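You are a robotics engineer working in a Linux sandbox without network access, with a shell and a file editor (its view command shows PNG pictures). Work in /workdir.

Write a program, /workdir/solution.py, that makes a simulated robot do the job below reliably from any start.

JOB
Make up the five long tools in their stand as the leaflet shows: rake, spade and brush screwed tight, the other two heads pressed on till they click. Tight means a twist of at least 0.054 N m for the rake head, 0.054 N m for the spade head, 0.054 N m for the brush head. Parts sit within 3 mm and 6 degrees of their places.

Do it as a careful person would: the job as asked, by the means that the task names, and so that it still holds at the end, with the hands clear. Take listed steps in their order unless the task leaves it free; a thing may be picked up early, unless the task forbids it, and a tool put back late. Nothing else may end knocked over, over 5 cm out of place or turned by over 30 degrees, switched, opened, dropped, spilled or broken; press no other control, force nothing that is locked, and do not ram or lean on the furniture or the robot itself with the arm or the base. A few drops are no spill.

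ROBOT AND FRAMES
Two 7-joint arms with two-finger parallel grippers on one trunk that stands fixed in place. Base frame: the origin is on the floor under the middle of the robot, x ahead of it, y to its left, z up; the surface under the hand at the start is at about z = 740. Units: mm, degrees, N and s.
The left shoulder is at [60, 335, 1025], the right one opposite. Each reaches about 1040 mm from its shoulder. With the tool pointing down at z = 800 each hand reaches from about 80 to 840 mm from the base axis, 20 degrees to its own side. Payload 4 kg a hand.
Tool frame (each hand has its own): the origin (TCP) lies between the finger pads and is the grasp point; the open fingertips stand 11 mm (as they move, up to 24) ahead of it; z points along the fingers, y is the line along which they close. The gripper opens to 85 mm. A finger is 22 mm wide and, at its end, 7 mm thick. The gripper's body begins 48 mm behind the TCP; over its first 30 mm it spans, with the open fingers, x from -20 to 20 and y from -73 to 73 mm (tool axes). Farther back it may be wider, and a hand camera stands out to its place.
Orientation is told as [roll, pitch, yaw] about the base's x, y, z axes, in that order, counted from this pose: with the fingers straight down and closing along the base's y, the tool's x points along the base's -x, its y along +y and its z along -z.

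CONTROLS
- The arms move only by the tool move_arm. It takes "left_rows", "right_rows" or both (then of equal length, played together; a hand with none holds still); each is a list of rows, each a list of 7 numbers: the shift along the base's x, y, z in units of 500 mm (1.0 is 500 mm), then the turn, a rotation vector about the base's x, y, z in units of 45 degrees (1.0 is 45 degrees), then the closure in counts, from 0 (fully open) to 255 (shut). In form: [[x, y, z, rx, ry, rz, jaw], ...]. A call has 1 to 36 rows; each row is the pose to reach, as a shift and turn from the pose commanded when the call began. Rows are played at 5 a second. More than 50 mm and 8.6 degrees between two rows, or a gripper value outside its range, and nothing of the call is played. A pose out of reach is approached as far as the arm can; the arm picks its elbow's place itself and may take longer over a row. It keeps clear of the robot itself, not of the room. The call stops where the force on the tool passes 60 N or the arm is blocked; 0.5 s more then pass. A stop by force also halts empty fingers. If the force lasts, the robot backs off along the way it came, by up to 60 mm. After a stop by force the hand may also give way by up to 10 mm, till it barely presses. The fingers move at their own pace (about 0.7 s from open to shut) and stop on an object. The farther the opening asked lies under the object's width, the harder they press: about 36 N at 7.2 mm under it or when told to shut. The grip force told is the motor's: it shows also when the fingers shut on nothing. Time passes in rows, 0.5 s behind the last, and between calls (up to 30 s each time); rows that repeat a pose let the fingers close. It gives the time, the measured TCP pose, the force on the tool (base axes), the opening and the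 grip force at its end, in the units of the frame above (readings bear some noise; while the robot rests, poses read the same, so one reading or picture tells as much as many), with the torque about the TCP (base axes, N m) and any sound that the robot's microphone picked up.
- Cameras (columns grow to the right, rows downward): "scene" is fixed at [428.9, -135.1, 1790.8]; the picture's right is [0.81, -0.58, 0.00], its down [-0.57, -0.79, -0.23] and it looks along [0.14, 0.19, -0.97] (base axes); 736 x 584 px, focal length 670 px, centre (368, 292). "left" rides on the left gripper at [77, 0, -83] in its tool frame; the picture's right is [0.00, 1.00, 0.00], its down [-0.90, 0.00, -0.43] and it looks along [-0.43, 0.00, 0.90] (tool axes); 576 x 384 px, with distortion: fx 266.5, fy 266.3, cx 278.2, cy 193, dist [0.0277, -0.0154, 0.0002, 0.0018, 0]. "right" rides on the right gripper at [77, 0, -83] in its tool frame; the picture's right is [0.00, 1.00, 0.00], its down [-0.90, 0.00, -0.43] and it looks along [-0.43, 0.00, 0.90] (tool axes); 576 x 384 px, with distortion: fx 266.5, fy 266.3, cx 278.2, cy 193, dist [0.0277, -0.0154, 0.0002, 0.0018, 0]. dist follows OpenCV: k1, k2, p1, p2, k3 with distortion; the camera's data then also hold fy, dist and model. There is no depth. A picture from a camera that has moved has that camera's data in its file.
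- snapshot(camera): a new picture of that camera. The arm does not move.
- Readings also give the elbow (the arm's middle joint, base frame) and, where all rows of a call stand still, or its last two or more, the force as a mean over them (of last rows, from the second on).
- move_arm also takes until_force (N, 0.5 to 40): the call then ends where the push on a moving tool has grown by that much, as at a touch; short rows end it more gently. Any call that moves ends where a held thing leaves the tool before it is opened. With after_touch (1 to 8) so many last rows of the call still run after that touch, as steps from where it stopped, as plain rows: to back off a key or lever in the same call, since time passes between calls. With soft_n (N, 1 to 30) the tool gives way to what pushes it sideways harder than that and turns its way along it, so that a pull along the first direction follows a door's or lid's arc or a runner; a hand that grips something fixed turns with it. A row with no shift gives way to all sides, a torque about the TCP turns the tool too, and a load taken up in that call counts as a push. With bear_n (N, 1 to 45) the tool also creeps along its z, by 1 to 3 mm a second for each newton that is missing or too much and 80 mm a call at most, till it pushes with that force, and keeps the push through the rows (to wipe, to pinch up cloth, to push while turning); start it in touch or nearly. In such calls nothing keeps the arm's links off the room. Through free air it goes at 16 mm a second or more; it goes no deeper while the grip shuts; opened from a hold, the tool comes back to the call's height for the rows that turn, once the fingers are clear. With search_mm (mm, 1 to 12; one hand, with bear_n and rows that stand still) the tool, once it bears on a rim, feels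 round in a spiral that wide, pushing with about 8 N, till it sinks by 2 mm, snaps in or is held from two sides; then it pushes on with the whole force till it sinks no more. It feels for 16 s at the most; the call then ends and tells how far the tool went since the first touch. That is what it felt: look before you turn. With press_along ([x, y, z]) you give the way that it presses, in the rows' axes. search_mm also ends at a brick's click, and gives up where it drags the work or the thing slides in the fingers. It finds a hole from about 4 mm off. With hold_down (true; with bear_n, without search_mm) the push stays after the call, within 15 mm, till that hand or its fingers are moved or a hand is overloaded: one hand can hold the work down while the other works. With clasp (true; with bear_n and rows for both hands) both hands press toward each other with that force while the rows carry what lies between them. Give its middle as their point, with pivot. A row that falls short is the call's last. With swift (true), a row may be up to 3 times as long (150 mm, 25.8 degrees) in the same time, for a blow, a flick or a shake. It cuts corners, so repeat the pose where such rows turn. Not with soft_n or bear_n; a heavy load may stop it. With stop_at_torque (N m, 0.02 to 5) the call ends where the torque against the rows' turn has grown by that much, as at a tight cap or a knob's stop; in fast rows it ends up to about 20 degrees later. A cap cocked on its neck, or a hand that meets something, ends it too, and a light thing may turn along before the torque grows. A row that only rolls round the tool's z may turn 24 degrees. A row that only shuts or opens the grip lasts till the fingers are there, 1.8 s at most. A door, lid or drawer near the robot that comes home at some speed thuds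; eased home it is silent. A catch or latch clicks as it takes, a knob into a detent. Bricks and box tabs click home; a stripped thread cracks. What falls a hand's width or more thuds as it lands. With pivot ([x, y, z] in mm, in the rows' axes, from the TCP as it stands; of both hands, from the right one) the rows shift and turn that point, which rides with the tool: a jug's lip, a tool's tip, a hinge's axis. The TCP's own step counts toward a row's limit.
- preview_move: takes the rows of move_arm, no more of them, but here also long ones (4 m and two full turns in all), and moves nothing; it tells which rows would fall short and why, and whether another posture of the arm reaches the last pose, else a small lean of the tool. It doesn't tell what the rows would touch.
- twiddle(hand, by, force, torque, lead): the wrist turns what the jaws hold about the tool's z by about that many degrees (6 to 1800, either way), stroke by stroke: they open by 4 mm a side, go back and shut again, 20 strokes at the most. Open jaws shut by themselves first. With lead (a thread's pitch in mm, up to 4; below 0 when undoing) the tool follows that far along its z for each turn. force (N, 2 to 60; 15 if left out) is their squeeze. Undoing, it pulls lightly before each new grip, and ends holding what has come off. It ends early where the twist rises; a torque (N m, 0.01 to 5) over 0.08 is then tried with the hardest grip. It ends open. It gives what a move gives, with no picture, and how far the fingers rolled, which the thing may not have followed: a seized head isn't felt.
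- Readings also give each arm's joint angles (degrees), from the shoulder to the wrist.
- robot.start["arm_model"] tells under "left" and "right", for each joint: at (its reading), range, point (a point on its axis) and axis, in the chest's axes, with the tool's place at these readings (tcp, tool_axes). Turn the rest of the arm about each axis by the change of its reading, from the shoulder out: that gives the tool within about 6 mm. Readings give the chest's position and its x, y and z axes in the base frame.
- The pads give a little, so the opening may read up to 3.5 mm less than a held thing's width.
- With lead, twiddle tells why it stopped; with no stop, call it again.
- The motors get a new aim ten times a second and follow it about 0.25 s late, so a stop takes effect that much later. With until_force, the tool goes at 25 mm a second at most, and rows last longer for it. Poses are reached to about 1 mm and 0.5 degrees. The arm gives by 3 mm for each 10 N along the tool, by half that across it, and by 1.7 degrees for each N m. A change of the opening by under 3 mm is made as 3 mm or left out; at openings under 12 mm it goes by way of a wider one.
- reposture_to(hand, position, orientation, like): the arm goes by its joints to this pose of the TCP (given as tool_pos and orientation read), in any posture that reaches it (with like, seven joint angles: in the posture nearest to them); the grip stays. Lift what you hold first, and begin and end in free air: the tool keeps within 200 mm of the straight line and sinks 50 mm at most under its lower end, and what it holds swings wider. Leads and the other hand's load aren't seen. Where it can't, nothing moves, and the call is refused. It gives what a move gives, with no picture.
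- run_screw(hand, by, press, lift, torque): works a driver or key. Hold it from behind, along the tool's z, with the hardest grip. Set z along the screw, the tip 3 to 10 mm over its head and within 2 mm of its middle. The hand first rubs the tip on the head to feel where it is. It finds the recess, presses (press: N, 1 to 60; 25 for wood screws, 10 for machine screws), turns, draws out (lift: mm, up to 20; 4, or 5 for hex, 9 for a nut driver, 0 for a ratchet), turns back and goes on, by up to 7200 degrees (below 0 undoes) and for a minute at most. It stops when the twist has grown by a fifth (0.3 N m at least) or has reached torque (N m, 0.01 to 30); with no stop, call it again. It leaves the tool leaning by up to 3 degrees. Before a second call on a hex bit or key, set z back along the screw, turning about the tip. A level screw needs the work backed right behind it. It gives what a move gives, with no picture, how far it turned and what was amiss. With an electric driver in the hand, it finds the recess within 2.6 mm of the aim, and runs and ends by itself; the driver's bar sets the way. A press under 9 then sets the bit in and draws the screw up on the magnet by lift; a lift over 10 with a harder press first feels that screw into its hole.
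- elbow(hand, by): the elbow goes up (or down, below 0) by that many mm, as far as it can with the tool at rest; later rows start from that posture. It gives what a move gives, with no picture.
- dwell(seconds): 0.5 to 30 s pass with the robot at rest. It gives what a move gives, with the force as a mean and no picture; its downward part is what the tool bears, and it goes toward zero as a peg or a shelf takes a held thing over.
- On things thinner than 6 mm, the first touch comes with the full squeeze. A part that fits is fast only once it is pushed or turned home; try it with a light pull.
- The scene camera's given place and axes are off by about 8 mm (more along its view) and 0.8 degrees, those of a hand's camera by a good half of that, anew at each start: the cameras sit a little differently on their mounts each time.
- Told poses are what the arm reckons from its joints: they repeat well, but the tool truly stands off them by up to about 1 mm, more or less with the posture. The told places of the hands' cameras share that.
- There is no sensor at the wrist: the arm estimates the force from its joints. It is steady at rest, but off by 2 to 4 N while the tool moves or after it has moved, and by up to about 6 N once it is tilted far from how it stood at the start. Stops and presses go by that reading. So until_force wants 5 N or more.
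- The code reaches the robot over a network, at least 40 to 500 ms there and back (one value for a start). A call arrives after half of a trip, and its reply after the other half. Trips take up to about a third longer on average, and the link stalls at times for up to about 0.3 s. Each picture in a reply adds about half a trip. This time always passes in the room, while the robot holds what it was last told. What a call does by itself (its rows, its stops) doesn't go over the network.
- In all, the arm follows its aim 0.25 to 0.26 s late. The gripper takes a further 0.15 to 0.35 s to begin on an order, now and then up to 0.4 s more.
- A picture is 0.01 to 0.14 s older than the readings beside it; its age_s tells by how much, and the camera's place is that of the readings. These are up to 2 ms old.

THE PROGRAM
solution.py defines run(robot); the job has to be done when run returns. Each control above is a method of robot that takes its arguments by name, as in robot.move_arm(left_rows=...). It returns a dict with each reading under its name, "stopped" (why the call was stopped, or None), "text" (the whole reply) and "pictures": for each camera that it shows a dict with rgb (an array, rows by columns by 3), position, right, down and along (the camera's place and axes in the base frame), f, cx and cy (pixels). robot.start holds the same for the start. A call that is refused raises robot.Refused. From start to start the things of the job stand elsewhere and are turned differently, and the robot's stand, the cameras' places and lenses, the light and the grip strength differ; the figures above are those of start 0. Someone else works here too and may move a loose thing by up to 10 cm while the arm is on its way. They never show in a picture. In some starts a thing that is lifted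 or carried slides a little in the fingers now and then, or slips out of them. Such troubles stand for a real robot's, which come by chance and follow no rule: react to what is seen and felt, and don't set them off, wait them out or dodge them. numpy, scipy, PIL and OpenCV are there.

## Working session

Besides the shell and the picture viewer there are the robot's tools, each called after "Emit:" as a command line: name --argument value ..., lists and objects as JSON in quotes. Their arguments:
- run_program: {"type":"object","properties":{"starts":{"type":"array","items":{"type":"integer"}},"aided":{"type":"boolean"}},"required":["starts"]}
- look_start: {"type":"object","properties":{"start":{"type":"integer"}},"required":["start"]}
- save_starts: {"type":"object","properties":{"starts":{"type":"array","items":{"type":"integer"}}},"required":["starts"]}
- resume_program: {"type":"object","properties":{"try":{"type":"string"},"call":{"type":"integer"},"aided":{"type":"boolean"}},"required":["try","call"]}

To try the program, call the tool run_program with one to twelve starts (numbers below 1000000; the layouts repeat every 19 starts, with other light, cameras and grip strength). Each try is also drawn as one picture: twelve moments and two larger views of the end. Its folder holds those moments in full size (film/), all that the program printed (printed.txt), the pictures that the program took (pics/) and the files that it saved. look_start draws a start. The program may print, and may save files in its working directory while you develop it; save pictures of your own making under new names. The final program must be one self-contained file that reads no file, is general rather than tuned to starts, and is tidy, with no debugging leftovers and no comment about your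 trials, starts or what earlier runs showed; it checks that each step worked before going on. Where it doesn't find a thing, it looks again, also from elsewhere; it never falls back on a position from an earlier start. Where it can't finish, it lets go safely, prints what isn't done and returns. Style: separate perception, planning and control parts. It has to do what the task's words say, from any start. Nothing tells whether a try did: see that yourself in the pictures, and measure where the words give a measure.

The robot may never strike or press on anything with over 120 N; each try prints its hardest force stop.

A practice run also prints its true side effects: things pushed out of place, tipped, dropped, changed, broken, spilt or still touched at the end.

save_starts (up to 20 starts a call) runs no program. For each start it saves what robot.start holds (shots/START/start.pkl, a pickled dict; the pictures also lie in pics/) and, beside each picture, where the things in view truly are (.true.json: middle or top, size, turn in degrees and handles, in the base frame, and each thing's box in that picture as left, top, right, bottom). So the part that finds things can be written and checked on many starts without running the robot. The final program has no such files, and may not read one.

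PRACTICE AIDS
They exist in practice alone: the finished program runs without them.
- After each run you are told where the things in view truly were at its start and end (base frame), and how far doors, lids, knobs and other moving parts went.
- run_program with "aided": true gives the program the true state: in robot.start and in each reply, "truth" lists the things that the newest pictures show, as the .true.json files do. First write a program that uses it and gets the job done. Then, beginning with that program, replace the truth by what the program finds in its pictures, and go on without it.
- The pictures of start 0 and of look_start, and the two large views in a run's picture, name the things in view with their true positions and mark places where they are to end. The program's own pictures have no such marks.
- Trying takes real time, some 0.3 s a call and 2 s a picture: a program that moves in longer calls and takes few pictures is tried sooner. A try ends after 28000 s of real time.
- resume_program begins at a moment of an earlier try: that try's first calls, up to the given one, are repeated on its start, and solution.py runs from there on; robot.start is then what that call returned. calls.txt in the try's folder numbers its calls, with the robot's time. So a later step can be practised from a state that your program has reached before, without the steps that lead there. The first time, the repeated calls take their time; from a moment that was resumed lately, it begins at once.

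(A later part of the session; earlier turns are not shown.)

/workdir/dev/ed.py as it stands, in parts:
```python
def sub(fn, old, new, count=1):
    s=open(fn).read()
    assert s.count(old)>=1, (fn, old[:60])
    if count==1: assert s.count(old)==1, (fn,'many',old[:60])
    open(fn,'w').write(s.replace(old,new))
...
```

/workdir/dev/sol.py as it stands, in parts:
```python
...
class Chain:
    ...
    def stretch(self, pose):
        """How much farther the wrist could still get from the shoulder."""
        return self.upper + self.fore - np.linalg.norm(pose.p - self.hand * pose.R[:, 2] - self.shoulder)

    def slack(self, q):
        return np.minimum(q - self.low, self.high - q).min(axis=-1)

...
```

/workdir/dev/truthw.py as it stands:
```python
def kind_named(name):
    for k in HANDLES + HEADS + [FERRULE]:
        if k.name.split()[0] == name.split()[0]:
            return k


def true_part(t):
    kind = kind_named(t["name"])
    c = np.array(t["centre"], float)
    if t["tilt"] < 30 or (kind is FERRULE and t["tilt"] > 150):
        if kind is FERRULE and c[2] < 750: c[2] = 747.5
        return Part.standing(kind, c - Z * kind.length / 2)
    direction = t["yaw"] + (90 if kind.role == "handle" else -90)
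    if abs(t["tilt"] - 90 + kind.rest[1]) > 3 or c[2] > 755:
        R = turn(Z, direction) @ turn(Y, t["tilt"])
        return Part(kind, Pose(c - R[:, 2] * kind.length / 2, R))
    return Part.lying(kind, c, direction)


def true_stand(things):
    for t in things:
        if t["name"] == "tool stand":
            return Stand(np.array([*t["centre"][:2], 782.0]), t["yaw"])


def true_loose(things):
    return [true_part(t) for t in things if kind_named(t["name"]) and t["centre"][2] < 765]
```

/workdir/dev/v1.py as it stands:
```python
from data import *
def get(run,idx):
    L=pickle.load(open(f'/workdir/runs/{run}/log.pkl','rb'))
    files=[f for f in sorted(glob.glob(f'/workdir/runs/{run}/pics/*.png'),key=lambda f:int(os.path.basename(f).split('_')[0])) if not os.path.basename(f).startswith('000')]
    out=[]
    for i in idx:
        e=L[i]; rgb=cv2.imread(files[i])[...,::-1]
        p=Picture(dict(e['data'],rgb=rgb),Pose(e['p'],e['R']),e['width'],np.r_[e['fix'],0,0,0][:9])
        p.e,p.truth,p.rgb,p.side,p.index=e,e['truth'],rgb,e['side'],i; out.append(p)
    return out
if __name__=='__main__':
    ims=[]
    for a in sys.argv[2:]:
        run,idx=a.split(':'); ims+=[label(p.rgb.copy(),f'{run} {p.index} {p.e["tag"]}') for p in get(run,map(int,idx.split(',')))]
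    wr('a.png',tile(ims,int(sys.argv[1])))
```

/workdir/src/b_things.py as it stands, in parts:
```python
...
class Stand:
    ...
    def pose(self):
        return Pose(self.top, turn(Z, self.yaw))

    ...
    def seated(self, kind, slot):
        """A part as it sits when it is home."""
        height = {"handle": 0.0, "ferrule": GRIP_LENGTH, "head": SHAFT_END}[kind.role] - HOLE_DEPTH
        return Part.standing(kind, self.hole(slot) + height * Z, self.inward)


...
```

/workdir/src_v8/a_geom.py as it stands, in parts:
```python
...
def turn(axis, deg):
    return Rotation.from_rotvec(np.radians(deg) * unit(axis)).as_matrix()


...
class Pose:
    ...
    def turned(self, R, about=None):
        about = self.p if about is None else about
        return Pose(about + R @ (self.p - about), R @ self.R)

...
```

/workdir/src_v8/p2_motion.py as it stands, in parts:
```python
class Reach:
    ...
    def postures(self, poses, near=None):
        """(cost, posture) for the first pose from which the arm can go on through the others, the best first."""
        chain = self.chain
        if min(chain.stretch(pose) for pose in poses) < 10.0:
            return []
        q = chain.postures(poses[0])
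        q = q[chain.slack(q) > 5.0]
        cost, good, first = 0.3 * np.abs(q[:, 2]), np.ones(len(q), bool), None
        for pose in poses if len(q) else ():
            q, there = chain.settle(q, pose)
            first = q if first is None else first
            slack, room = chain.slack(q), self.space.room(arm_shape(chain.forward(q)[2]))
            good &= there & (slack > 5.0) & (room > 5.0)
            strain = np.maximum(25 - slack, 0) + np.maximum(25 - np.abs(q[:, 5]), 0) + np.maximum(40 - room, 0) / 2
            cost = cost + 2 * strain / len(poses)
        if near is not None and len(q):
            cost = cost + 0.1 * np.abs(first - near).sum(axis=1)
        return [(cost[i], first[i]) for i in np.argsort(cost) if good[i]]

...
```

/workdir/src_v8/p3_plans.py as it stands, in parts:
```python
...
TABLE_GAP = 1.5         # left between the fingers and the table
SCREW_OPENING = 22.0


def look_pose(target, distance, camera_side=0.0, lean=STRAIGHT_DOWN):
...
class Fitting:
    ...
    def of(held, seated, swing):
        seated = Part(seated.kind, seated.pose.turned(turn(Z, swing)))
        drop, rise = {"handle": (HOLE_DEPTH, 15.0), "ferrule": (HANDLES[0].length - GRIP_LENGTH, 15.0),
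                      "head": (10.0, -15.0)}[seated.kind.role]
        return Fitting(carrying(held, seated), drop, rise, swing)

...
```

```bash
cd /workdir/dev; cat mock.py | head -80; cat t93.py
```

```text
import sol, pickle, json, glob, sys, time, traceback
from sol import *
exec(open('/workdir/dev/truthw.py').read())
WORLDS=pickle.load(open('/workdir/dev/worlds.pkl','rb'))
def undump(d): return Part([k for k in HANDLES+HEADS+[FERRULE] if k.name==d[0]][0], Pose(d[1], d[2]))
def setup(n,seed=0):
    rng=np.random.default_rng(n+100*seed); w=WORLDS[n]
    start=pickle.load(open(f'/workdir/shots/{n}/start.pkl','rb'))
    st=Stand(*w['stand']); loose=[undump(d) for d in w['loose']]; lim=dict(zip(('front','wall','border','leaflet'),w['limits']))
    if seed:   # shuffle the small parts among their places and turn them anyhow
        small=[p for p in loose if p.kind.role!='handle']; places=[small[i].middle for i in rng.permutation(len(small))]
        loose=[p for p in loose if p.kind.role=='handle']+[Part.standing(FERRULE,[*m[:2],TABLE]) if p.kind is FERRULE else Part.lying(p.kind,m,rng.uniform(0,360)) for p,m in zip(small,places)]
    return start,st,loose,lim
def rolled(h,n):
    if h.kind not in (SPADE,RAKE) or abs(h.pose.R[1,1])<0.999: return h
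    return Part(h.kind,Pose(h.pose.p,h.pose.R@turn(Z,(11 if h.kind is SPADE else 7)*(1 if (n+int(sys.argv[1]))%2 else -1))))
class R:
    class Refused(Exception): pass
def go(n,seed=0,verbose=False):
    start,st,loose,lim=setup(n,seed); robot=R(); robot.start=start; T=dict(t=0.0,ev=[])
    def _play(h,rows,goal,**o):
        q,ok=h.chain.settle(T.get('q'+h.side,h.q),goal,30); T['t']+=0.2*len(rows)+0.8
        if (not ok or h.chain.slack(q)<0) and T['ev'][-1:]!=['UNREACH']: T['ev'].append('UNREACH')
        h.q=q;h.pose=h.aim=goal;h.width=h.opening if h.jaw<255 else T['w']; return dict(stopped=None)
    def swing(h,q): T['t']+=np.abs(q-h.q).max()/20+1; h.q=T['q'+h.side]=q;h.pose=h.aim=Pose(*h.chain.forward(q)[:2]);return True
    class Pic:
        def __init__(s,h): s.tool=h.pose
        def correct(s,f): pass
        def behind(s,*a): return s
    Hand._play=_play;Hand.swing=swing;Hand.picture=lambda h:Pic(h);Hand.twist_about=lambda h,a:0.2*(h.jaw==255)
    sol.find_stand=lambda p:st; sol.calibrate=lambda p,s:(np.zeros(6),s); sol.find_limits=lambda p,w:replace(w,**lim)
    def fp(p,w,wanted,fallen):
        if not T.get('seen'): T['seen']=1; return [(0.7,x) for x in loose]
        return [(0.7,x) for x in w.loose]
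    sol.find_parts=fp; sol.refit_stand=lambda p,w:w.stand; sol.refit_held=lambda p,h:(0.7,rolled(h,n))
    def rl(p,w,part): T['w']=T['gw']; return 0.7,part
    sol.refit_loose=rl; sol.refit_seated=lambda p,w,k,s:(0.6,Seat(0.0,T.pop('f',0.0))) if (k.role,s) in w.fitted else (0,Seat(0,0))
    class J(Job):
        def lower(s,h,k,sl,f):
            h.go(f.home)
            if k.bladed and f.swing: T['ev'].append(f'SWING{f.swing:.0f}')
            return True
        def pick(s,part,h,g,q): T['gw']=g.width; T['ev'].append(f"{part.kind.name[:3]}:{h.side[0]}"+(f"{g.style.lean:.0f}" if g.style.lean not in (-12,38,0) else '')+('B' if g.style.back<0 else '')); return Job.pick(s,part,h,g,q)
        def put_down(s,h,f): T['ev'].append('DOWN'); Job.put_down(s,h,f)
        def screw(s,k): T['w']=13.5; p=s.best(lambda pl:pl.screwing(k)); T['ev'].append(f'scr:{p and p[0].side[0]}{p and p[1].angle:.0f}' if p else 'NOSCREW'); Job.screw(s,k)
    t0=time.time(); sol.print=lambda *a:T['ev'].append(' '.join(map(str,a)))
    try: J(robot).run()
    except Exception: traceback.print_exc()
    print(n,len(loose),'sim %d cpu %d'%(T['t'],time.time()-t0),' '.join(e for e in T['ev'] if e[:3] not in ('red','yel','gre','blu','whi','fer') or len(e)>6).replace('Setback: ','!').replace('All five tools are made up.','OK')[:330],flush=True)
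if __name__=='__main__':
    for n in map(int,sys.argv[2:]): go(n,int(sys.argv[1]))
from v1 import *
def why(pl,held,slot):
    kind,world=held.kind,pl.world
    near=pl.reach(kind.width+14.0,world=replace(world,fitted={f for f in world.fitted if f[1]!=slot})); laden=pl.reach(kind.width,held)
    f=Fitting.of(held,world.stand.seated(kind,slot),0.0); poses=[f.approach,f.above,f.home,f.withdrawn]
    s=f.sightings(world.stand.dot(slot))
    return 'room',round(near.hand_room(poses),1),'stretch',round(min(pl.chain.stretch(p) for p in poses)),'post',len(near.postures(poses)),[(round(laden.hand_room([x])),round(laden.hand_room(between(x,poses[0],6))),len(near.postures([x,*poses]))) for x in s]
for run in ('048_start315','044_start220'):
    L=pickle.load(open(f'/workdir/runs/{run}/log.pkl','rb')); C,S,arm=pickle.load(open(f'/workdir/runs/{run}/calls.pkl','rb'))
    for i,e in enumerate(L[:44]):
        if e['tag']=='check_hold' and e['load'][0]=='red handle' and L[i-1]['tag']=='pick':
            p=get(run,[i])[0]; w=world_of(p); side=e['side']; h0=undump(e['load']); q,h=refit_held(p,h0)
            ch=Chain(arm[side],np.array([0.1,0,1024.8])); qq=np.array(C[e['call']-2]['reply'][f'{side}_joint angles'])
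            pl=Planner(ch,qq,w)
            r=[pl.fit(x,0) for x in (h0,h)]
            print(run,i,side,'lean',np.degrees(np.arcsin(h0.axis[2])).round(1),np.degrees(np.arcsin(h.axis[2])).round(1),(h.pose.p-h0.pose.p).round(1),[x and round(x[0]) for x in r])
            print('   ',why(pl,h0,0)); print('   ',why(pl,h,0))
    ch=Chain(arm['left'],np.array([0.1,0,1024.8])); pl=Planner(ch,np.array(C[3]['reply']['left_joint angles']),w)
    for g in fitting_grasps(Part.lying(HANDLES[0],np.array([520,100.]),0))[:6]: r=pl.fit(g.held,0); print('left',g.style.lean,r and round(r[0]),why(pl,g.held,0)[:6])
```

```bash
cd /workdir; cp -r src src_v9; cd src; PYTHONPATH=../dev python - <<'E'
from ed import *
sub('p2_motion.py','''        if min(chain.stretch(pose) for pose in poses) < 10.0:
            return []
        q = chain.postures(poses[0])
        q = q[chain.slack(q) > 5.0]
        cost, good, first = 0.3 * np.abs(q[:, 2]), np.ones(len(q), bool), None
''','''        stretch = min(chain.stretch(pose) for pose in poses)
        if stretch < 10.0:
            return []
        q = chain.postures(poses[0])
        q = q[chain.slack(q) > 5.0]
        cost, good, first = 0.3 * np.abs(q[:, 2]) + 3 * max(30.0 - stretch, 0.0), np.ones(len(q), bool), None
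''')
E
cd ../dev; python build.py; (time python mock.py 0 11 0 5 > m1.txt) 2>&1 | grep real & (python mock.py 1 3 8 11 > m2.txt); wait; cat m1.txt m2.txt
```

```text
2312 lines
real	0m48.047s
11 15 sim 1305 cpu 18 tam:r12 DOWN wip:l25 DOWN rak:l scr:l80 spa:r SWING3 scr:l55 bru:r scr:l55 tam:l wip:l OK
0 15 sim 1205 cpu 14 rak:r scr:l80 spa:r scr:r55 bru:r scr:r55 tam:r wip:r OK
5 15 sim 1279 cpu 14 rak:r52 DOWN gre:l-5 rak:r scr:l80 spa:r scr:l55 bru:r scr:l55 tam:l wip:l OK
3 15 sim 1232 cpu 17 yel:r-5 fer:r46 rak:l scr:l80 spa:r scr:r50 bru:l scr:l55 tam:l DOWN tam:l wip:l OK
8 15 sim 1280 cpu 22 DOWN yel:r-19 fer:l46 rak:r SWING3 scr:r35 spa:r scr:r45 bru:l scr:l55 tam:l wip:l OK
11 15 sim 1228 cpu 16 rak:l scr:l80 spa:l scr:l55 bru:r scr:l55 tam:l wip:l OK
```

```bash
cd /workdir/src; cat c2_job.py
```

```text
# ======================================================================================================
# Control: both arms in the workplace
# ======================================================================================================

class Crew:
    """The two arms, of which one works at a time, and what they know of the workplace."""

    def __init__(self, robot):
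        self.hands = self.left, self.right = Hand(robot, "left"), Hand(robot, "right")
        self.world, self.busy, self.rests = World(), None, {}
        self.variations = cycle((0.0, 14.0, -14.0))     # each survey looks at the stand from other sides
        self.world.wall = max(self.world.wall, self.left.pose.p[1] + 105.0)
        for hand in self.hands:
            poses = [Pose(np.array([440.0, hand.chain.shoulder[1] * share, 1170.0]), tool_axes(0.0))
                     for share in (0.95, 0.8)]
            self.rests[hand] = next(Planner(hand.chain, hand.q, self.world).look(poses))

    def other(self, hand):
        return self.left if hand is self.right else self.right

    def planner(self, hand, world=None):
        other = self.other(hand)
        return Planner(hand.chain, hand.q, world or self.world, arm_blocks(other.chain, self.rests[other]))

    def best(self, plan_with):
        """The cheaper of the two hands' plans, with the hand in place of the cost, or None."""
        plans = [(plan_with(self.planner(hand)), hand) for hand in self.hands]
        plans = [(plan[0] + 15.0 * (hand is not self.busy), hand, *plan[1:]) for plan, hand in plans if plan]
        return min(plans, key=lambda plan: plan[0])[1:] if plans else None

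    def travel(self, hand, postures):
        """Goes through free air to the first of the postures to which there is a way."""
        other = self.other(hand)
        if self.busy is other:
            self.park(other)
        self.busy = hand
        reach = Reach(hand.chain, obstacles(self.world) + arm_blocks(other.chain, other.q), hand.opening, hand.load)
        goals, rest = list(islice(postures, 8)), self.rests[hand]
        ways = chain((stops for q in goals for stops in ([q], [rest, q])),
                     ([via, q] for q in goals[:2] for via in reach.byways(hand.q, q)))
        for stops in ways:
            routes = [reach.route(start, goal) for start, goal in zip([hand.q] + stops, stops)]
            if None not in routes and all(hand.swing(leg) for leg in chain(*routes)):
                return
        raise NoWay(f"the {hand.side} arm found no way")

    def park(self, hand):
        self.travel(hand, [self.rests[hand]])
        self.busy = None

    def look(self, poses, hand=None):
        """A picture from the first of the poses that the hand, or else either hand, can get to."""
        if hand is None:
            hands = sorted(self.hands, key=lambda hand: hand is not self.busy)
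            hand = next((hand for hand in hands if any(True for _ in self.planner(hand).look(poses))), hands[0])
        self.travel(hand, self.planner(hand).look(poses))
        hand.open(85.0)
        return hand.picture()

    def looks(self, pose_lists, hand=None):
        """A picture for each list of poses, as far as they can be got to."""
        pictures = []
        for poses in pose_lists:
            with suppress(NoWay):
                pictures.append(self.look(poses, hand))
        return pictures

    # ---- finding things

    def look_round(self, turn_number=0):
        """Each hand's pictures of the mat from above; every other time from other spots."""
        near, far, middle, wide = [(480.0, 720.0, 40.0, 260.0), (550.0, 790.0, -50.0, 230.0),
                                   (440.0, 650.0, 130.0, 250.0)][turn_number % 3]
        views = {}
        for hand in sorted(self.hands, key=lambda hand: hand is not self.busy):
            outer = min(middle + wide * np.sign(hand.chain.shoulder[1]), self.world.wall - 150.0)
            spots = [(near, outer), (far, outer), (far if hand is self.left else near, middle)]
            views[hand] = self.looks([[look_pose(np.array([x, y, TABLE]), height, 0.0, lean) for height in (350.0, 400.0)
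                                       for lean in (STRAIGHT_DOWN, 18.0, 33.0, 10.0, 40.0)] for x, y in spots], hand)
        return views

    def locate_stand(self):
        """Looks round till the stand is found; gives the pictures."""
        for turn_number in range(3):
            views = self.look_round(turn_number)
            pictures = views[self.left] + views[self.right]
            stand = find_stand(pictures) if pictures else None
            if stand is not None:
                self.world.stand = stand
                return views
        raise Mishap("the stand is nowhere to be seen")

    def survey(self):
        """Finds the stand, the cameras' true places, the bounds of the workplace and the parts."""
        for hand in self.hands:
            hand.correct(np.zeros(9))
            self.park(hand)
        views, seen, extra = self.locate_stand(), {}, next(self.variations)
        pictures = views[self.left] + views[self.right]
        self.world = find_limits(pictures, self.world)
        for hand in sorted(self.hands, key=lambda hand: hand is not self.busy):
            stand, outward = self.world.stand, np.sign(hand.chain.shoulder[1])
            close = self.looks([[look_pose(stand.top, distance, stand.inward + outward * side * share + extra, lean)
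                                 for distance in (210.0, 250.0) for share in (1.0, 0.6, 0.0)]
                                for side, lean in ((25.0, 35.0), (0.0, 68.0), (-60.0, 40.0))], hand)
            seen[hand] = calibrate(views[hand] + close, stand) if views[hand] else None
            if seen[hand] is None:
                raise Mishap(f"the {hand.side} camera did not get a good view of the stand")
        if np.linalg.norm(seen[self.left][1].top - seen[self.right][1].top) > 12.0:
            raise Mishap("the two cameras do not agree on the stand")
        self.world.stand = mean_stand([stand for _, stand in seen.values()])
        for hand, (fix, stand) in seen.items():
            hand.correct(np.r_[fix, self.world.stand.top - stand.top])
            for picture in views[hand]:
                picture.correct(hand.fix)
        self.world = find_limits(pictures, self.world)
        self.locate_parts(pictures, fallen=False)

    def locate_parts(self, pictures, fallen):
        """Finds the parts that are not in the stand: doubtful ones from close by, missing ones from elsewhere."""
        wanted = [kind for panel in LEAFLET for kind, slot in panel if (kind.role, slot) not in self.world.fitted]
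        visited, turn_numbers = [np.zeros(3)], [1, 2]
        while True:
            found, count = find_parts(pictures, self.world, wanted, fallen), len(pictures)
            self.world.loose = [part for _, part in found]
            for quality, part in found:
                new = len(visited) < 12 and np.linalg.norm(visited - part.middle, axis=1).min() > 50.0
                if new and (quality < CLEAR or part.raised):
                    visited.append(part.middle)
                    pictures = pictures + self.looks(close_looks(part))
            if len(pictures) == count:
                if len(found) == len(wanted) or not turn_numbers:
                    return
                pictures = sum(self.look_round(turn_numbers.pop(0)).values(), pictures)

    def measure(self, picture, kind, slot):
        """How a part sits in the stand, or None if the picture does not show it there."""
        stand = refit_stand([picture], self.world)
        if stand is None:
            return None
        self.world.stand = stand
        quality, seat = refit_seated(picture, self.world, kind, slot)
        return seat if quality > FAINT and -3.0 < seat.height < 8.0 else None

    def inspect(self, kind, slot, hand=None):
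        """Looks at a part's place in the stand, from further sides if need be; gives what `measure` gives.
        A blade has to show from two sides, which together tell how it faces."""
        seats = []
        for sides in ((40.0, 32.0), (-40.0, -32.0), (20.0, 8.0), (-20.0, -8.0)) if kind.bladed else ((0.0,), (25.0, -25.0)):
            poses = [inspection(self.world.stand, slot, distance, side, lean)
                     for side in sides for distance in (235.0, 270.0) for lean in (62.0, 54.0, 70.0)]
            seats += filter(None, [self.measure(picture, kind, slot) for picture in self.looks([poses], hand)])
            if len(seats) > kind.bladed:
                self.world.fitted.add((kind.role, slot))
                return Seat.mean(seats)
        self.world.fitted.discard((kind.role, slot))
        return None

    # ---- taking and putting down

    def pick(self, part, hand, grasp, posture):
        """Has a close look at a part and lifts it; tells whether it did, or found it lying otherwise than planned for."""
        name = part.kind.name
        hand.open(grasp.opening)
        self.travel(hand, [posture])
        quality, seen = refit_loose(hand.picture(), self.world, part)
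        if quality < FAINT:
            raise Mishap(f"the {name} is not where it was")
        self.world.loose = self.world.without(part).loose + [seen]
        grasp = grasp_of(seen, grasp.style)
        if abs(seen.axis @ part.axis) < 0.9 or self.planner(hand).pick(seen, grasp, 1.0) is None:
            return False
        hand.go(grasp.hover)
        if self.reach_for(hand, grasp):
            hand.shut()
            if hand.holds(grasp.width):
                hand.load = grasp.held
                hand.go(grasp.lifted, step=12.0)
                if hand.holds(grasp.width):
                    self.world = self.world.without(seen)
                    return True
        self.world.missed.append((part.kind, grasp.style.side, grasp.style.lean))
        self.set_down(hand, grasp)
        raise Mishap(f"the fingers did not get the {name} as they should")

    @staticmethod
    def reach_for(hand, grasp):
        """Brings the open fingers gently round a part; tells whether they got there."""
        near = grasp.pose.shifted(-30.0 * grasp.pose.R[:, 2])
        for _ in range(2):
            hand.go(near, step=15.0)
            hand.trim(near)
            hand.line(hand.aim.shifted(grasp.pose.p - near.p), step=5.0, until_force=9.0)
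            if np.linalg.norm(hand.pose.p - grasp.pose.p) < 3.0:
                return True
        hand.go(near, step=15.0)
        return False

    def check_hold(self, hand):
        """Sees how the held part sits in the fingers; gives the picture less what the part hides."""
        picture, kind = hand.picture(), hand.load.kind
        quality, held = refit_held(picture, hand.load)
        if not hand.holds(kind.width) or quality < FAIR:
            raise Mishap(f"the {kind.name} has slipped")
        hand.load, before = held, hand.load
        if held.axis @ before.axis < np.cos(np.radians(19.0)):
            raise Mishap(f"the {kind.name} has tipped in the fingers")
        return picture.behind(corners_of([held.carried_to(picture.tool)]))

    def set_down(self, hand, grasp):
        """Lowers what the hand holds to the table, lets go and backs off."""
        if not hand.empty and hand.pose.p[2] > grasp.pose.p[2] + 2.0:
            hand.line(grasp.pose, step=4.0, until_force=8.0)
        hand.open(max(grasp.opening, hand.width + 8.0))
        hand.go(grasp.hover, step=15.0)

    def put_down(self, hand, suits):
        """Lays the held part on a free spot, if possible on one that suits."""
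        spots = partial(self.planner(hand).put_down, hand.load, hand.width)
        for part, grasp, posture in islice(chain(spots(suits), spots(lambda part: True)), 5):
            with suppress(NoWay):
                self.travel(hand, [posture])
                if hand.empty:
                    raise Mishap(f"the {part.kind.name} has slipped out")
                self.set_down(hand, grasp)
                self.world.loose.append(part)
                return
        raise Mishap("the part could not be put down")


# ======================================================================================================
# Control: the job
# ======================================================================================================

THREAD, TIGHT = 4 * 360.0, 0.054     # how far a head turns before it seats, and the twist asked for (N m)
SURE = 3                             # the torque reading is noisy: by so many, firm strokes must outnumber slack ones
SQUARE = 3.0                         # a wiper that faces no more than this off the row of tools is left as it is
# Where to feel for a hole: back and aside from where it was seen.
SPOTS = np.array([(0, 0), (-1, 0), (1, 0), (-0.5, 0.9), (-0.5, -0.9), (0.5, 0.9), (0.5, -0.9), (-2, 0), (2, 0)])


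@dataclass(frozen=True)
class Feel:
    """How a sort of part is felt into its place."""
    depth: float        # how far below the rim the hand aims
    force: float
    needed: float       # how far below the rim the part has to come
    pitch: float        # of the spots
    lead: float = 0.0   # how far beyond the place the hand aims, as it draws back a little on its way down

    @staticmethod
    def of(kind):
        if kind.role != "head":
            return Feel(22.0, 8.0, 16.0, 1.5) if kind is FERRULE else Feel(14.0, 8.0, 8.0, 1.7)
        return Feel(14.0, 6.0, 3.4, 2.1, 0.9) if kind.screwed else Feel(24.0, 13.0, 3.4, 2.1, 0.9)


class Job(Crew):
    def __init__(self, robot):
        super().__init__(robot)
        self.begun, self.done, self.fastened, self.turned, self.upset = set(), set(), set(), {}, False

    def run(self):
        try:
            self.persist(self.survey, self.let_go, 4)
            with suppress(GivenUp):
                self.persist(self.clear_the_way, self.take_stock, 4)
            self.persist(self.follow_leaflet, self.take_stock, 30)
        except GivenUp:
            print("Giving up.")
        finally:
            self.finish()

    def persist(self, action, recover, tries):
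        """Does something; after each mishap it recovers and goes on, unless the same one keeps holding the work up."""
        setbacks = []
        for _ in range(tries):
            try:
                if self.upset:
                    recover()
                    self.upset = False
                return action()
            except Mishap as mishap:
                print(f"Setback: {mishap}.")
                setbacks.append((str(mishap), len(self.done)))
                self.upset = True
            if setbacks.count(setbacks[-1]) == 4:
                break
        raise GivenUp

    def let_go(self):
        """Gets the working hand empty and out into free air."""
        hand = self.busy
        if hand is None:
            return
        reach = Reach(hand.chain, obstacles(self.world), hand.opening, hand.load)
        if not hand.empty:
            if reach.hand_room([hand.pose]) < 5.0:
                hand.go(hand.aim.shifted(45.0 * Z), step=10.0)
            self.put_down(hand, self.fits_later)
        else:
            hand.open(max(hand.width, SCREW_OPENING))
            if reach.hand_room([hand.pose]) < 10.0:
                hand.go(hand.aim.shifted(-55.0 * hand.aim.R[:, 2]), step=15.0)

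    def take_stock(self):
        """Frees the hand, looks over the tools whose work was broken off, and finds the loose parts anew."""
        self.let_go()
        pictures = sum(self.locate_stand().values(), [])
        self.world.stand = refit_stand(pictures, self.world) or self.world.stand
        slots = {slot for _, slot in self.begun - self.done}
        for kind, slot in chain(*LEAFLET):
            if slot in slots and (kind, slot) in self.begun and self.inspect(kind, slot) is None:
                self.done.discard((kind, slot))
                self.fastened.discard(kind)
        self.locate_parts(pictures, fallen=True)

    def finish(self):
        for action in (self.let_go, self.drop_load, *(partial(self.park, hand) for hand in self.hands)):
            with suppress(Mishap):
                action()
        missing = [f"the {kind.name} at the {COLOURS[slot]} dot" for panel in LEAFLET for kind, slot in panel
                   if (kind, slot) not in self.done]
        print("Not done: " + ", ".join(missing) + "." if missing else "All five tools are made up.")

    def drop_load(self):
        """As a last resort, sets a held part down on whatever is below it."""
        hand = self.busy
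        if hand is not None and not hand.empty:
            hand.sink(max(hand.pose.p[2] - TABLE - 20.0, 0.0), 8.0, step=5.0)
            hand.open(40.0)
            hand.go(hand.aim.shifted(-55.0 * hand.aim.R[:, 2]), step=15.0)

    # ---- the order of work

    def fits_later(self, part):
        """Whether a part could be fitted from where it is when its turn comes."""
        number = next(n for n, panel in enumerate(LEAFLET) if part.kind in dict(panel))
        slot = 2 if part.kind is FERRULE else part.kind.slot
        left = [other for other in self.world.loose if any(other.kind in dict(panel) for panel in LEAFLET[number + 1:])]
        handles = {("handle", other) for other in SLOTS if other != slot or number > 0}
        later = replace(self.world, loose=left + [part], fitted=self.world.fitted | handles)
        return any(self.planner(hand, later).pick_and_fit(part, slot) for hand in self.hands)

    def move_one_of(self, parts):
        """Brings one of the parts to a better spot; tells whether a hand could get at any."""
        for part in parts:
            plan = self.best(lambda planner: planner.pick_to_move(part))
            if plan is not None:
                if self.pick(part, *plan):
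                    self.put_down(plan[0], self.fits_later)
                return True
        return False

    def clear_the_way(self):
        """Brings out the parts that would be out of reach once the handles stand."""
        awkward = [part for part in self.world.loose if not self.fits_later(part)]
        while self.move_one_of(awkward):
            awkward = [part for part in awkward if part in self.world.loose]

    def follow_leaflet(self):
        for panel in LEAFLET:
            self.work_through(panel)

    def work_through(self, panel):
        """Does the steps of one panel of the leaflet, in whichever order their parts can be got at."""
        for _ in range(3 * len(panel)):
            steps = [step for step in panel if step not in self.done]
            if not steps:
                return
            if not any(self.make_up(*step) for step in steps):
                parts = [part for part in self.world.loose if part.kind in dict(steps)]
                if not parts:
                    raise Mishap(f"the {steps[0][0].name} is nowhere to be seen")
                hindering = sorted(self.world.loose, key=lambda other: gap_between(other, parts[0]))[1:2]
                if not self.move_one_of(parts + hindering):
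                    raise Mishap(f"no hand can get at the {parts[0].kind.name}")
        raise Mishap("the work is not getting on")

    def make_up(self, kind, slot):
        """Does one step of the leaflet; tells whether there was a way to."""
        if (kind.role, slot) not in self.world.fitted:
            hole = self.world.stand.hole(slot)
            parts = sorted((p for p in self.world.loose if p.kind is kind), key=lambda p: np.linalg.norm(p.middle - hole))
            plans = ((part, self.best(lambda planner: planner.pick_and_fit(part, slot))) for part in parts)
            part, plan = next(((part, plan) for part, plan in plans if plan is not None), (None, None))
            if plan is None:
                return False
            if not self.pick(part, *plan):
                return True
            self.begun.add((kind, slot))
            self.turned[kind] = 0.0
            self.fit(plan[0], kind, slot)
        if kind.role == "head" and kind not in self.fastened:
            if kind is WIPER:
                self.square_up(kind)
            if (self.screw if kind.screwed else self.press)(kind):
                self.fastened.add(kind)
        seat = self.inspect(kind, slot)
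        if seat is None or seat.height > (2.0 if kind.role == "head" and kind not in self.fastened else 4.5):
            self.fastened.discard(kind)
            raise Mishap(f"the {kind.name} is not home")
        self.done.add((kind, slot))
        return True

    # ---- fitting

    def fit(self, hand, kind, slot):
        """Takes the held part to the stand and puts it in; if it does not go in, measures anew."""
        self.check_hold(hand)
        for aside in (0.0, 15.0, -25.0, 25.0, 0.0):
            fitting = self.sight(hand, kind, slot, aside)
            if fitting is not None and self.lower(hand, kind, slot, fitting):
                hand.open(kind.width + 10.0)
                self.world.fitted.add((kind.role, slot))
                hand.go(hand.aim.shifted(fitting.withdrawn.p - fitting.home.p), step=15.0)
                return
        raise Mishap(f"the {kind.name} did not go in")

    def sight(self, hand, kind, slot, aside):
        """Measures the held part and the stand in one picture. Gives the way in, or None if the stand is not
        where it was or the part has slid so far that the way has to be planned anew."""
        planned, plan = hand.load, self.planner(hand).fit(hand.load, slot, aside)
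        if plan is None:
            raise Mishap(f"the {kind.name} cannot be fitted as it is held")
        self.travel(hand, plan[2])
        picture = self.check_hold(hand)
        stand = refit_stand([picture], self.world)
        self.world.stand = stand or recover_stand(picture, self.world) or self.world.stand
        if stand is None or (np.linalg.norm(planned.pose.way_to(hand.load.pose), axis=1) > [10.0, 5.0]).any():
            return None
        return Fitting.of(hand.load, stand.seated(kind, slot), plan[1].swing)

    def lower(self, hand, kind, slot, fitting):
        """Feels the part down into or onto its place, at spots round the one that was seen; tells whether it went.
        It is in when it has come well below the rim, but not past its home, nor tipped."""
        feel, head = Feel.of(kind), kind.role == "head"
        hand.go(fitting.approach, step=15.0, turn_step=5.0)
        hand.go(fitting.entry, step=15.0)
        for back, aside in feel.pitch * SPOTS:
            above = fitting.above.shifted((back - feel.lead) * fitting.away + aside * np.cross(Z, fitting.away))
            hand.go(above, step=10.0)
            hand.trim(above)
            hand.sink(6.0 + feel.depth, feel.force)
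            if head or not hand.holds(kind.width):
                self.check_hold(hand)
            height = hand.pose.world(hand.load.pose.p)[2] - self.world.stand.seated(kind, slot).pose.p[2]
            if -2.5 < height < fitting.drop - feel.needed:
                if head:
                    hand.sink(height + 12.0, 13.0)
                else:
                    hand.sink(height + 2.0, 10.0, step=5.0)
                hand.rest(1.0)
                return True
            hand.go(hand.aim.shifted((above.p[2] - hand.aim.p[2]) * Z), step=10.0)
        hand.go(fitting.entry)
        hand.go(fitting.approach)
        return False

    # ---- making heads fast

    def come_to(self, head, plan_with):
        """Brings a hand before a head on its stud and has a look. Gives the hand, its plan and the head's home."""
        plan = self.best(plan_with)
        if plan is None:
            raise Mishap(f"no hand can get at the {head.name} on its handle")
        hand, move, postures = plan
        self.travel(hand, postures)
        hand.open(85.0)
        if self.measure(hand.picture(), head, head.slot) is None and self.inspect(head, head.slot, hand) is None:
            raise Mishap(f"the {head.name} is not on its stud")
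        self.travel(hand, postures)
        return hand, replace(move, axis=self.world.stand.seated(head, head.slot).pose.p)

    def press(self, head):
        """Presses a head on with the side of the shut fingers; tells whether it clicked."""
        hand, press = self.come_to(head, lambda planner: planner.pressing(head))
        hand.shut()
        hand.go(press.entry, step=15.0, turn_step=5.0)
        hand.go(press.over, step=15.0)
        clicks = hand.clicks
        for force in (28.0, 38.0):
            if hand.clicks == clicks:
                hand.sink(15.0 + 1.3 * force, force, step=3.0)
                hand.go(press.over, step=10.0)
        hand.go(press.entry, step=15.0)
        return hand.clicks > clicks

    def reach_round(self, head):
        """Brings the open fingers round the socket of a head on its stud. Gives the hand and its widest stroke."""
        hand, stroke = self.come_to(head, lambda planner: planner.screwing(head))
        hand.open(SCREW_OPENING)
        hand.go(stroke.entry, step=15.0, turn_step=5.0)
        hand.go(stroke.at(0.5), step=12.0)
        return hand, stroke

    def square_up(self, head):
        """Turns a press-on head on its stud till it faces as in the leaflet."""
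        for _ in range(5):
            seat = self.inspect(head, head.slot)
            if seat is None:
                raise Mishap(f"the {head.name} is not on its stud")
            if abs(seat.facing) < SQUARE:
                return
            hand, stroke = self.reach_round(head)
            share = np.clip(seat.facing / stroke.angle, -1.0, 1.0) / 2
            hand.follow((SCREW_OPENING, stroke.through(0.5, 0.5 - share)), (0.0, stroke.through(0.5 - share, 0.5 + share)))
            hand.sink(14.0, 13.0)
            hand.open(SCREW_OPENING)
            hand.go(stroke.at(0.5), turn_step=5.0)
            hand.go(stroke.entry, step=15.0)
        raise Mishap(f"the {head.name} does not face as it should")

    def screw(self, head):
        """Turns a head stroke by stroke till it resists with the twist that is asked for."""
        hand, stroke = self.reach_round(head)
        hand.follow((SCREW_OPENING, stroke.through(0.5, 0.0)))
        forth, back = (0.0, stroke.through(0.0, 1.0)), (SCREW_OPENING, stroke.through(1.0, 0.0))
        firm, limit = 0, max(self.turned.get(head, 0.0), THREAD) + 900.0
        while True:
            turned = self.turned[head] = self.turned.get(head, 0.0) + stroke.angle
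            if turned <= THREAD and turned % 360 > stroke.angle:
                hand.follow(forth, back)
                continue
            hand.follow(forth)
            gripped, twist = hand.holds(head.width), hand.twist_about(stroke.axis)
            hand.open(SCREW_OPENING)
            twist -= hand.twist_about(stroke.axis)
            firm = firm + 1 if twist > TIGHT and turned > THREAD else max(firm - 1, 0)
            if firm == SURE or not gripped or turned > limit:
                break
            hand.follow(back)
        hand.follow((SCREW_OPENING, stroke.through(1.0, 0.5)))
        hand.go(stroke.entry, step=15.0)
        if firm < SURE:
            raise Mishap(f"the {head.name} did not get tight")
        return True


def run(robot):
    Job(robot).run()
```

```bash
cd /workdir/dev; cat t89.py | head -40; ls /workdir/runs | awk -F_ '{print $1}' | uniq -c | tail -8; ls /workdir/runs/048_start312
```

```text
from data import *
R={'rake':[],'spade':[]}
for run in sorted(glob.glob('/workdir/runs/04[1347]*')):
    L=pickle.load(open(run+'/log.pkl','rb'))
    for k,col in (('rake','red'),('spade','yellow')):
        seq=[]
        for e in L:
            ts={t['name'].split()[0]:t for t in e['truth']}
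            if k in ts and 'tool' in ts and col in ts and ts[k]['centre'][2]>915 and e['tag'] in ('come_to','inspect'):
                seq.append((wrap(2*(ts[k]['yaw']-ts['tool']['yaw']))/2,wrap(4*(ts[col]['yaw']-ts['tool']['yaw']))/4,ts[k]['centre'][2]))
        if seq: R[k].append((*seq[0][:2],*seq[-1][:2]))
for k,v in R.items():
    v=np.array(v); v=v[np.abs(v[:,2])<20]
    print(k,len(v),'placed',v[:,0].mean().round(1),v[:,0].std().round(1),'handle',v[:,1].mean().round(1),'| end',v[:,2].mean().round(1),v[:,2].std().round(1),'handle',v[:,3].mean().round(1),'rel',(v[:,2]-v[:,3]).mean().round(1),(v[:,2]-v[:,3]).std().round(1))
    print(np.sort(v[:,2]).astype(int))
      6 041
     10 042
     12 043
     12 044
      1 045
      1 046
     12 047
     12 048
calls.pkl
calls.txt
film
film.png
log.pkl
pics
printed.txt
solution.py
trace.txt
```

```bash
cd /workdir/dev; sed -i "s#04\[1347\]\*#04[13478]*#" t89.py; python t89.py
```

```text
rake 54 placed 0.2 2.6 handle -0.1 | end -0.9 2.6 handle -1.1 rel 0.3 2.3
[-7 -7 -5 -4 -4 -4 -4 -3 -3 -3 -3 -3 -3 -2 -2 -2 -2 -2 -1 -1 -1 -1 -1 -1
 -1 -1 -1 -1 -1 -1 -1  0  0  0  0  0  0  0  0  0  0  1  1  1  1  1  1  1
  2  2  2  3  4 10]
spade 53 placed 0.0 2.3 handle -0.2 | end -1.7 1.9 handle -1.9 rel 0.2 1.8
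[-6 -6 -5 -5 -5 -4 -4 -4 -4 -4 -3 -3 -3 -3 -3 -2 -2 -2 -2 -2 -2 -2 -2 -2
 -2 -2 -1 -1 -1 -1 -1 -1 -1 -1 -1 -1 -1 -1 -1 -1 -1 -1  0  0  0  0  1  1
  1  1  1  2  3]
```

```bash
cd /workdir/src; PYTHONPATH=../dev python - <<'E'
from ed import *
sub('p3_plans.py','''SCREW_OPENING = 22.0
''','''SCREW_OPENING = 22.0
BACKLASH = 1.3          # the angle by which tightening a head turns its handle in the hole
''')
sub('p3_plans.py','''seated.pose.turned(turn(Z, swing)))''','''seated.pose.turned(turn(Z, swing + BACKLASH * seated.kind.screwed)))''')
E
cd ../dev; python build.py; python mock.py 2 11 4; cat ../src/a_geom.py ../src/b_things.py
```

```text
2313 lines
11 15 sim 1260 cpu 19 spa:r12 DOWN fer:l54 rak:l scr:l80 spa:r SWING3 scr:l55 bru:l scr:l55 tam:r-19 wip:l DOWN wip:l OK
4 15 sim 1245 cpu 15 spa:r DOWN rak:l scr:l80 spa:r scr:r55 bru:r scr:r55 tam:r wip:l OK
"""Makes up the five long tools in their stand: handles, ferrules, screw-on heads, press-on heads.

The file has four parts: geometry and the parts' sizes, perception, planning, and control.
Lengths are in mm, angles in degrees, forces in N, all in the robot's base frame unless said otherwise.
"""
import warnings
from contextlib import suppress
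from copy import copy
from dataclasses import dataclass, field, replace
from functools import lru_cache, partial
from itertools import chain, cycle, islice

import cv2
import numpy as np
from scipy import ndimage
from scipy.optimize import least_squares, linear_sum_assignment
from scipy.spatial.transform import Rotation

# ======================================================================================================
# Geometry
# ======================================================================================================

X, Y, Z = np.eye(3)
FINGERS_DOWN = np.diag([-1.0, 1.0, -1.0])


def unit(v):
    v = np.asarray(v, float)
    return v / np.linalg.norm(v, axis=-1, keepdims=True)


def heading(deg):
    return np.array([np.cos(np.radians(deg)), np.sin(np.radians(deg)), 0.0])


def bearing(v):
    return float(np.degrees(np.arctan2(v[1], v[0])))


def wrap(deg):
    return (deg + 180.0) % 360.0 - 180.0


def turn(axis, deg):
    return Rotation.from_rotvec(np.radians(deg) * unit(axis)).as_matrix()


def from_rpy(rpy):
    return Rotation.from_euler("xyz", rpy, degrees=True).as_matrix() @ FINGERS_DOWN


def to_rpy(R):
    with warnings.catch_warnings(action="ignore"):  # a level tool has many equally good sets of angles
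        return Rotation.from_matrix(R @ FINGERS_DOWN).as_euler("xyz", degrees=True)


def tool_axes(camera_side, lean=0.0, roll=0.0):
    """Fingers down with the camera towards the bearing `camera_side`; `lean` swings the fingers that way too."""
    return from_rpy([0.0, lean, camera_side + 180.0]) @ turn(X, roll)


@dataclass(frozen=True, eq=False)
class Pose:
    p: np.ndarray
    R: np.ndarray

    def shifted(self, d):
        return Pose(self.p + d, self.R)

    def turned(self, R, about=None):
        about = self.p if about is None else about
        return Pose(about + R @ (self.p - about), R @ self.R)

    def world(self, local):
        return self.p + np.asarray(local, float) @ self.R.T

    def local(self, world):
        return (np.asarray(world, float) - self.p) @ self.R

    def way_to(self, other):
        """The shift and the rotation vector (degrees) that lead to the other pose."""
        return other.p - self.p, Rotation.from_matrix(other.R @ self.R.T).as_rotvec(degrees=True)


# ======================================================================================================
# The kit, and what is known of the workplace
# ======================================================================================================

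COLOURS = ("red", "yellow", "green", "blue", "white")
SLOTS = range(5)
TABLE = 740.0
STAND_HALF, STAND_HEIGHT = np.array([147.0, 40.0]), 42.0
HOLE_PITCH, HOLE_ROW, HOLE_SIDE, HOLE_DEPTH, DOT_ROW, DOT_RADIUS = 55.0, 8.0, 16.7, 32.0, -20.0, 8.0
GRIP_LENGTH, SHAFT_END, SHAFT_RADIUS, STUD_RADIUS = 80.0, 150.0, 4.0, 2.5
SOCKET_LENGTH, SOCKET_RADIUS = 14.0, 6.75
LEAFLET_HALF, LEAFLET_LENGTH, LEAFLET_SLOPE = 210.0, 345.0, 51.0


@dataclass(frozen=True)
class Kind:
    """A sort of part. Lengths along it count from its base: the butt of a handle, the mouth of a head."""
    name: str
    role: str
    slot: int
    length: float
    width: float        # across the fingers, where it is gripped
    hold: float         # how far along it the fingers may reach
    bulk: tuple         # the greatest half width and half thickness
    rest: tuple         # height of the base and slope of the axis as it lies on the table
    screwed: bool = False

    @property
    def bladed(self):
        """Whether it is wider than thick, so that it matters how it faces."""
        return self.bulk[0] > self.bulk[1]


HANDLES = [Kind(f"{colour} handle", "handle", slot, 160.0, 16.0, 77.0, (8.0, 8.0), (8.0, 0.0))
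           for slot, colour in enumerate(COLOURS)]
FERRULE = Kind("ferrule", "ferrule", -1, 15.0, 16.0, 19.0, (8.0, 8.0), (8.0, 0.0))
RAKE = Kind("rake", "head", 0, 44.0, 13.5, 15.5, (14.0, 6.75), (9.3, -11.0), screwed=True)
SPADE = Kind("spade", "head", 1, 52.0, 13.5, 15.5, (12.0, 6.75), (8.9, -9.0), screwed=True)
BRUSH = Kind("brush", "head", 2, 40.0, 13.5, 15.5, (7.5, 7.5), (6.75, 1.0), screwed=True)
TAMPER = Kind("tamper", "head", 3, 42.0, 13.5, 15.5, (13.5, 13.5), (7.9, 7.5))
WIPER = Kind("wiper", "head", 4, 46.0, 13.5, 15.5, (14.0, 8.0), (8.0, 0.0))
HEADS = [RAKE, SPADE, BRUSH, TAMPER, WIPER]
# The leaflet's panels, as lists of (kind of part, its slot in the stand).
LEAFLET = [list(zip(HANDLES, SLOTS)), [(FERRULE, slot) for slot in SLOTS],
           [(head, head.slot) for head in HEADS[:3]], [(head, head.slot) for head in HEADS[3:]]]


@dataclass(frozen=True, eq=False)
class Part:
    """A part and its frame: the origin is its base, z its axis, y the way in which it is widest."""
    kind: Kind
    pose: Pose

    @staticmethod
    def lying(kind, middle, direction):
        height, slope = kind.rest
        R = turn(Z, direction) @ turn(Y, 90.0 - slope)
        base = np.array([*middle[:2], 0.0]) - R[:, 2] * kind.length / 2
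        return Part(kind, Pose(np.array([*base[:2], TABLE + height]), R))

    @staticmethod
    def standing(kind, base, facing=0.0):
        return Part(kind, Pose(np.asarray(base, float), turn(Z, facing)))

    @property
    def axis(self):
        return self.pose.R[:, 2]

    @property
    def slope(self):
        return np.degrees(np.arcsin(np.clip(self.axis[2], -1.0, 1.0)))

    @property
    def steep(self):
        """Whether it is a short part that stands on one of its ends."""
        return abs(self.slope) > 45.0 and self.kind.role != "handle"

    @property
    def raised(self):
        """Whether it leans, is on its head or edge, or lies on something, as it may after a fall."""
        return self.middle[2] > TABLE + 15.0 or self.on_edge

    @property
    def on_edge(self):
        return self.kind is WIPER and abs(self.pose.R[2, 1]) > 0.7

    @property
    def middle(self):
        return self.at(self.kind.length / 2)

    def at(self, length):
        return self.pose.p + length * self.axis

    def rolled(self, deg):
        return Part(self.kind, Pose(self.pose.p, self.pose.R @ turn(Z, deg)))

    def held_by(self, tool):
        """The same part, told in the tool's frame."""
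        return Part(self.kind, Pose(tool.local(self.pose.p), tool.R.T @ self.pose.R))

    def carried_to(self, tool):
        """A part told in the tool's frame, now in the base frame."""
        return Part(self.kind, Pose(tool.world(self.pose.p), tool.R @ self.pose.R))


@dataclass(frozen=True, eq=False)
class Stand:
    """The middle of the stand's top, and the bearing from its red end to its white end."""
    top: np.ndarray
    yaw: float

    @property
    def pose(self):
        return Pose(self.top, turn(Z, self.yaw))

    @property
    def inward(self):
        """The bearing, square to the row of holes, that leads away from the robot."""
        return wrap(2 * (self.yaw + 90.0)) / 2

    def is_under(self, points, margin=0.0):
        return (np.abs(self.pose.local(points)[..., :2]) < STAND_HALF + margin).all(axis=-1)

    def hole(self, slot):
        return self.pose.world([(slot - 2) * HOLE_PITCH, HOLE_ROW, 0.0])

    def dot(self, slot):
        return self.pose.world([(slot - 2) * HOLE_PITCH, DOT_ROW, 0.6])

    def seated(self, kind, slot):
        """A part as it sits when it is home."""
        height = {"handle": 0.0, "ferrule": GRIP_LENGTH, "head": SHAFT_END}[kind.role] - HOLE_DEPTH
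        return Part.standing(kind, self.hole(slot) + height * Z, self.inward)


@dataclass
class World:
    """What is known of the workplace. The first values are cautious limits that hold until it has been seen."""
    front: float = 300.0        # x of the table's edge
    wall: float = 470.0         # y of the wall on the left
    border: float = -450.0      # y where the neighbour's mat begins
    leaflet: tuple = (np.array([760.0, 0.0]), 0.0, 600.0)   # middle of its foot, bearing of its lean, half width
    stand: Stand = None
    loose: list = field(default_factory=list)
    fitted: set = field(default_factory=set)                # (role, slot)
    missed: list = field(default_factory=list)              # (kind, side, lean) of each grasp that came to nothing

    @property
    def sheet(self):
        """The leaflet's frame: the origin is the middle of its foot, z leads up its face and x into it."""
        foot, lean, _ = self.leaflet
        return Pose(np.array([*foot, TABLE]), turn(Z, lean) @ turn(Y, 90.0 - LEAFLET_SLOPE))

    def without(self, part):
        return replace(self, loose=[other for other in self.loose if other is not part])

    def in_stand(self):
        kinds = {"handle": HANDLES, "ferrule": [FERRULE] * 5, "head": HEADS}
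        return [self.stand.seated(kinds[role][slot], slot) for role, slot in sorted(self.fitted)]
```

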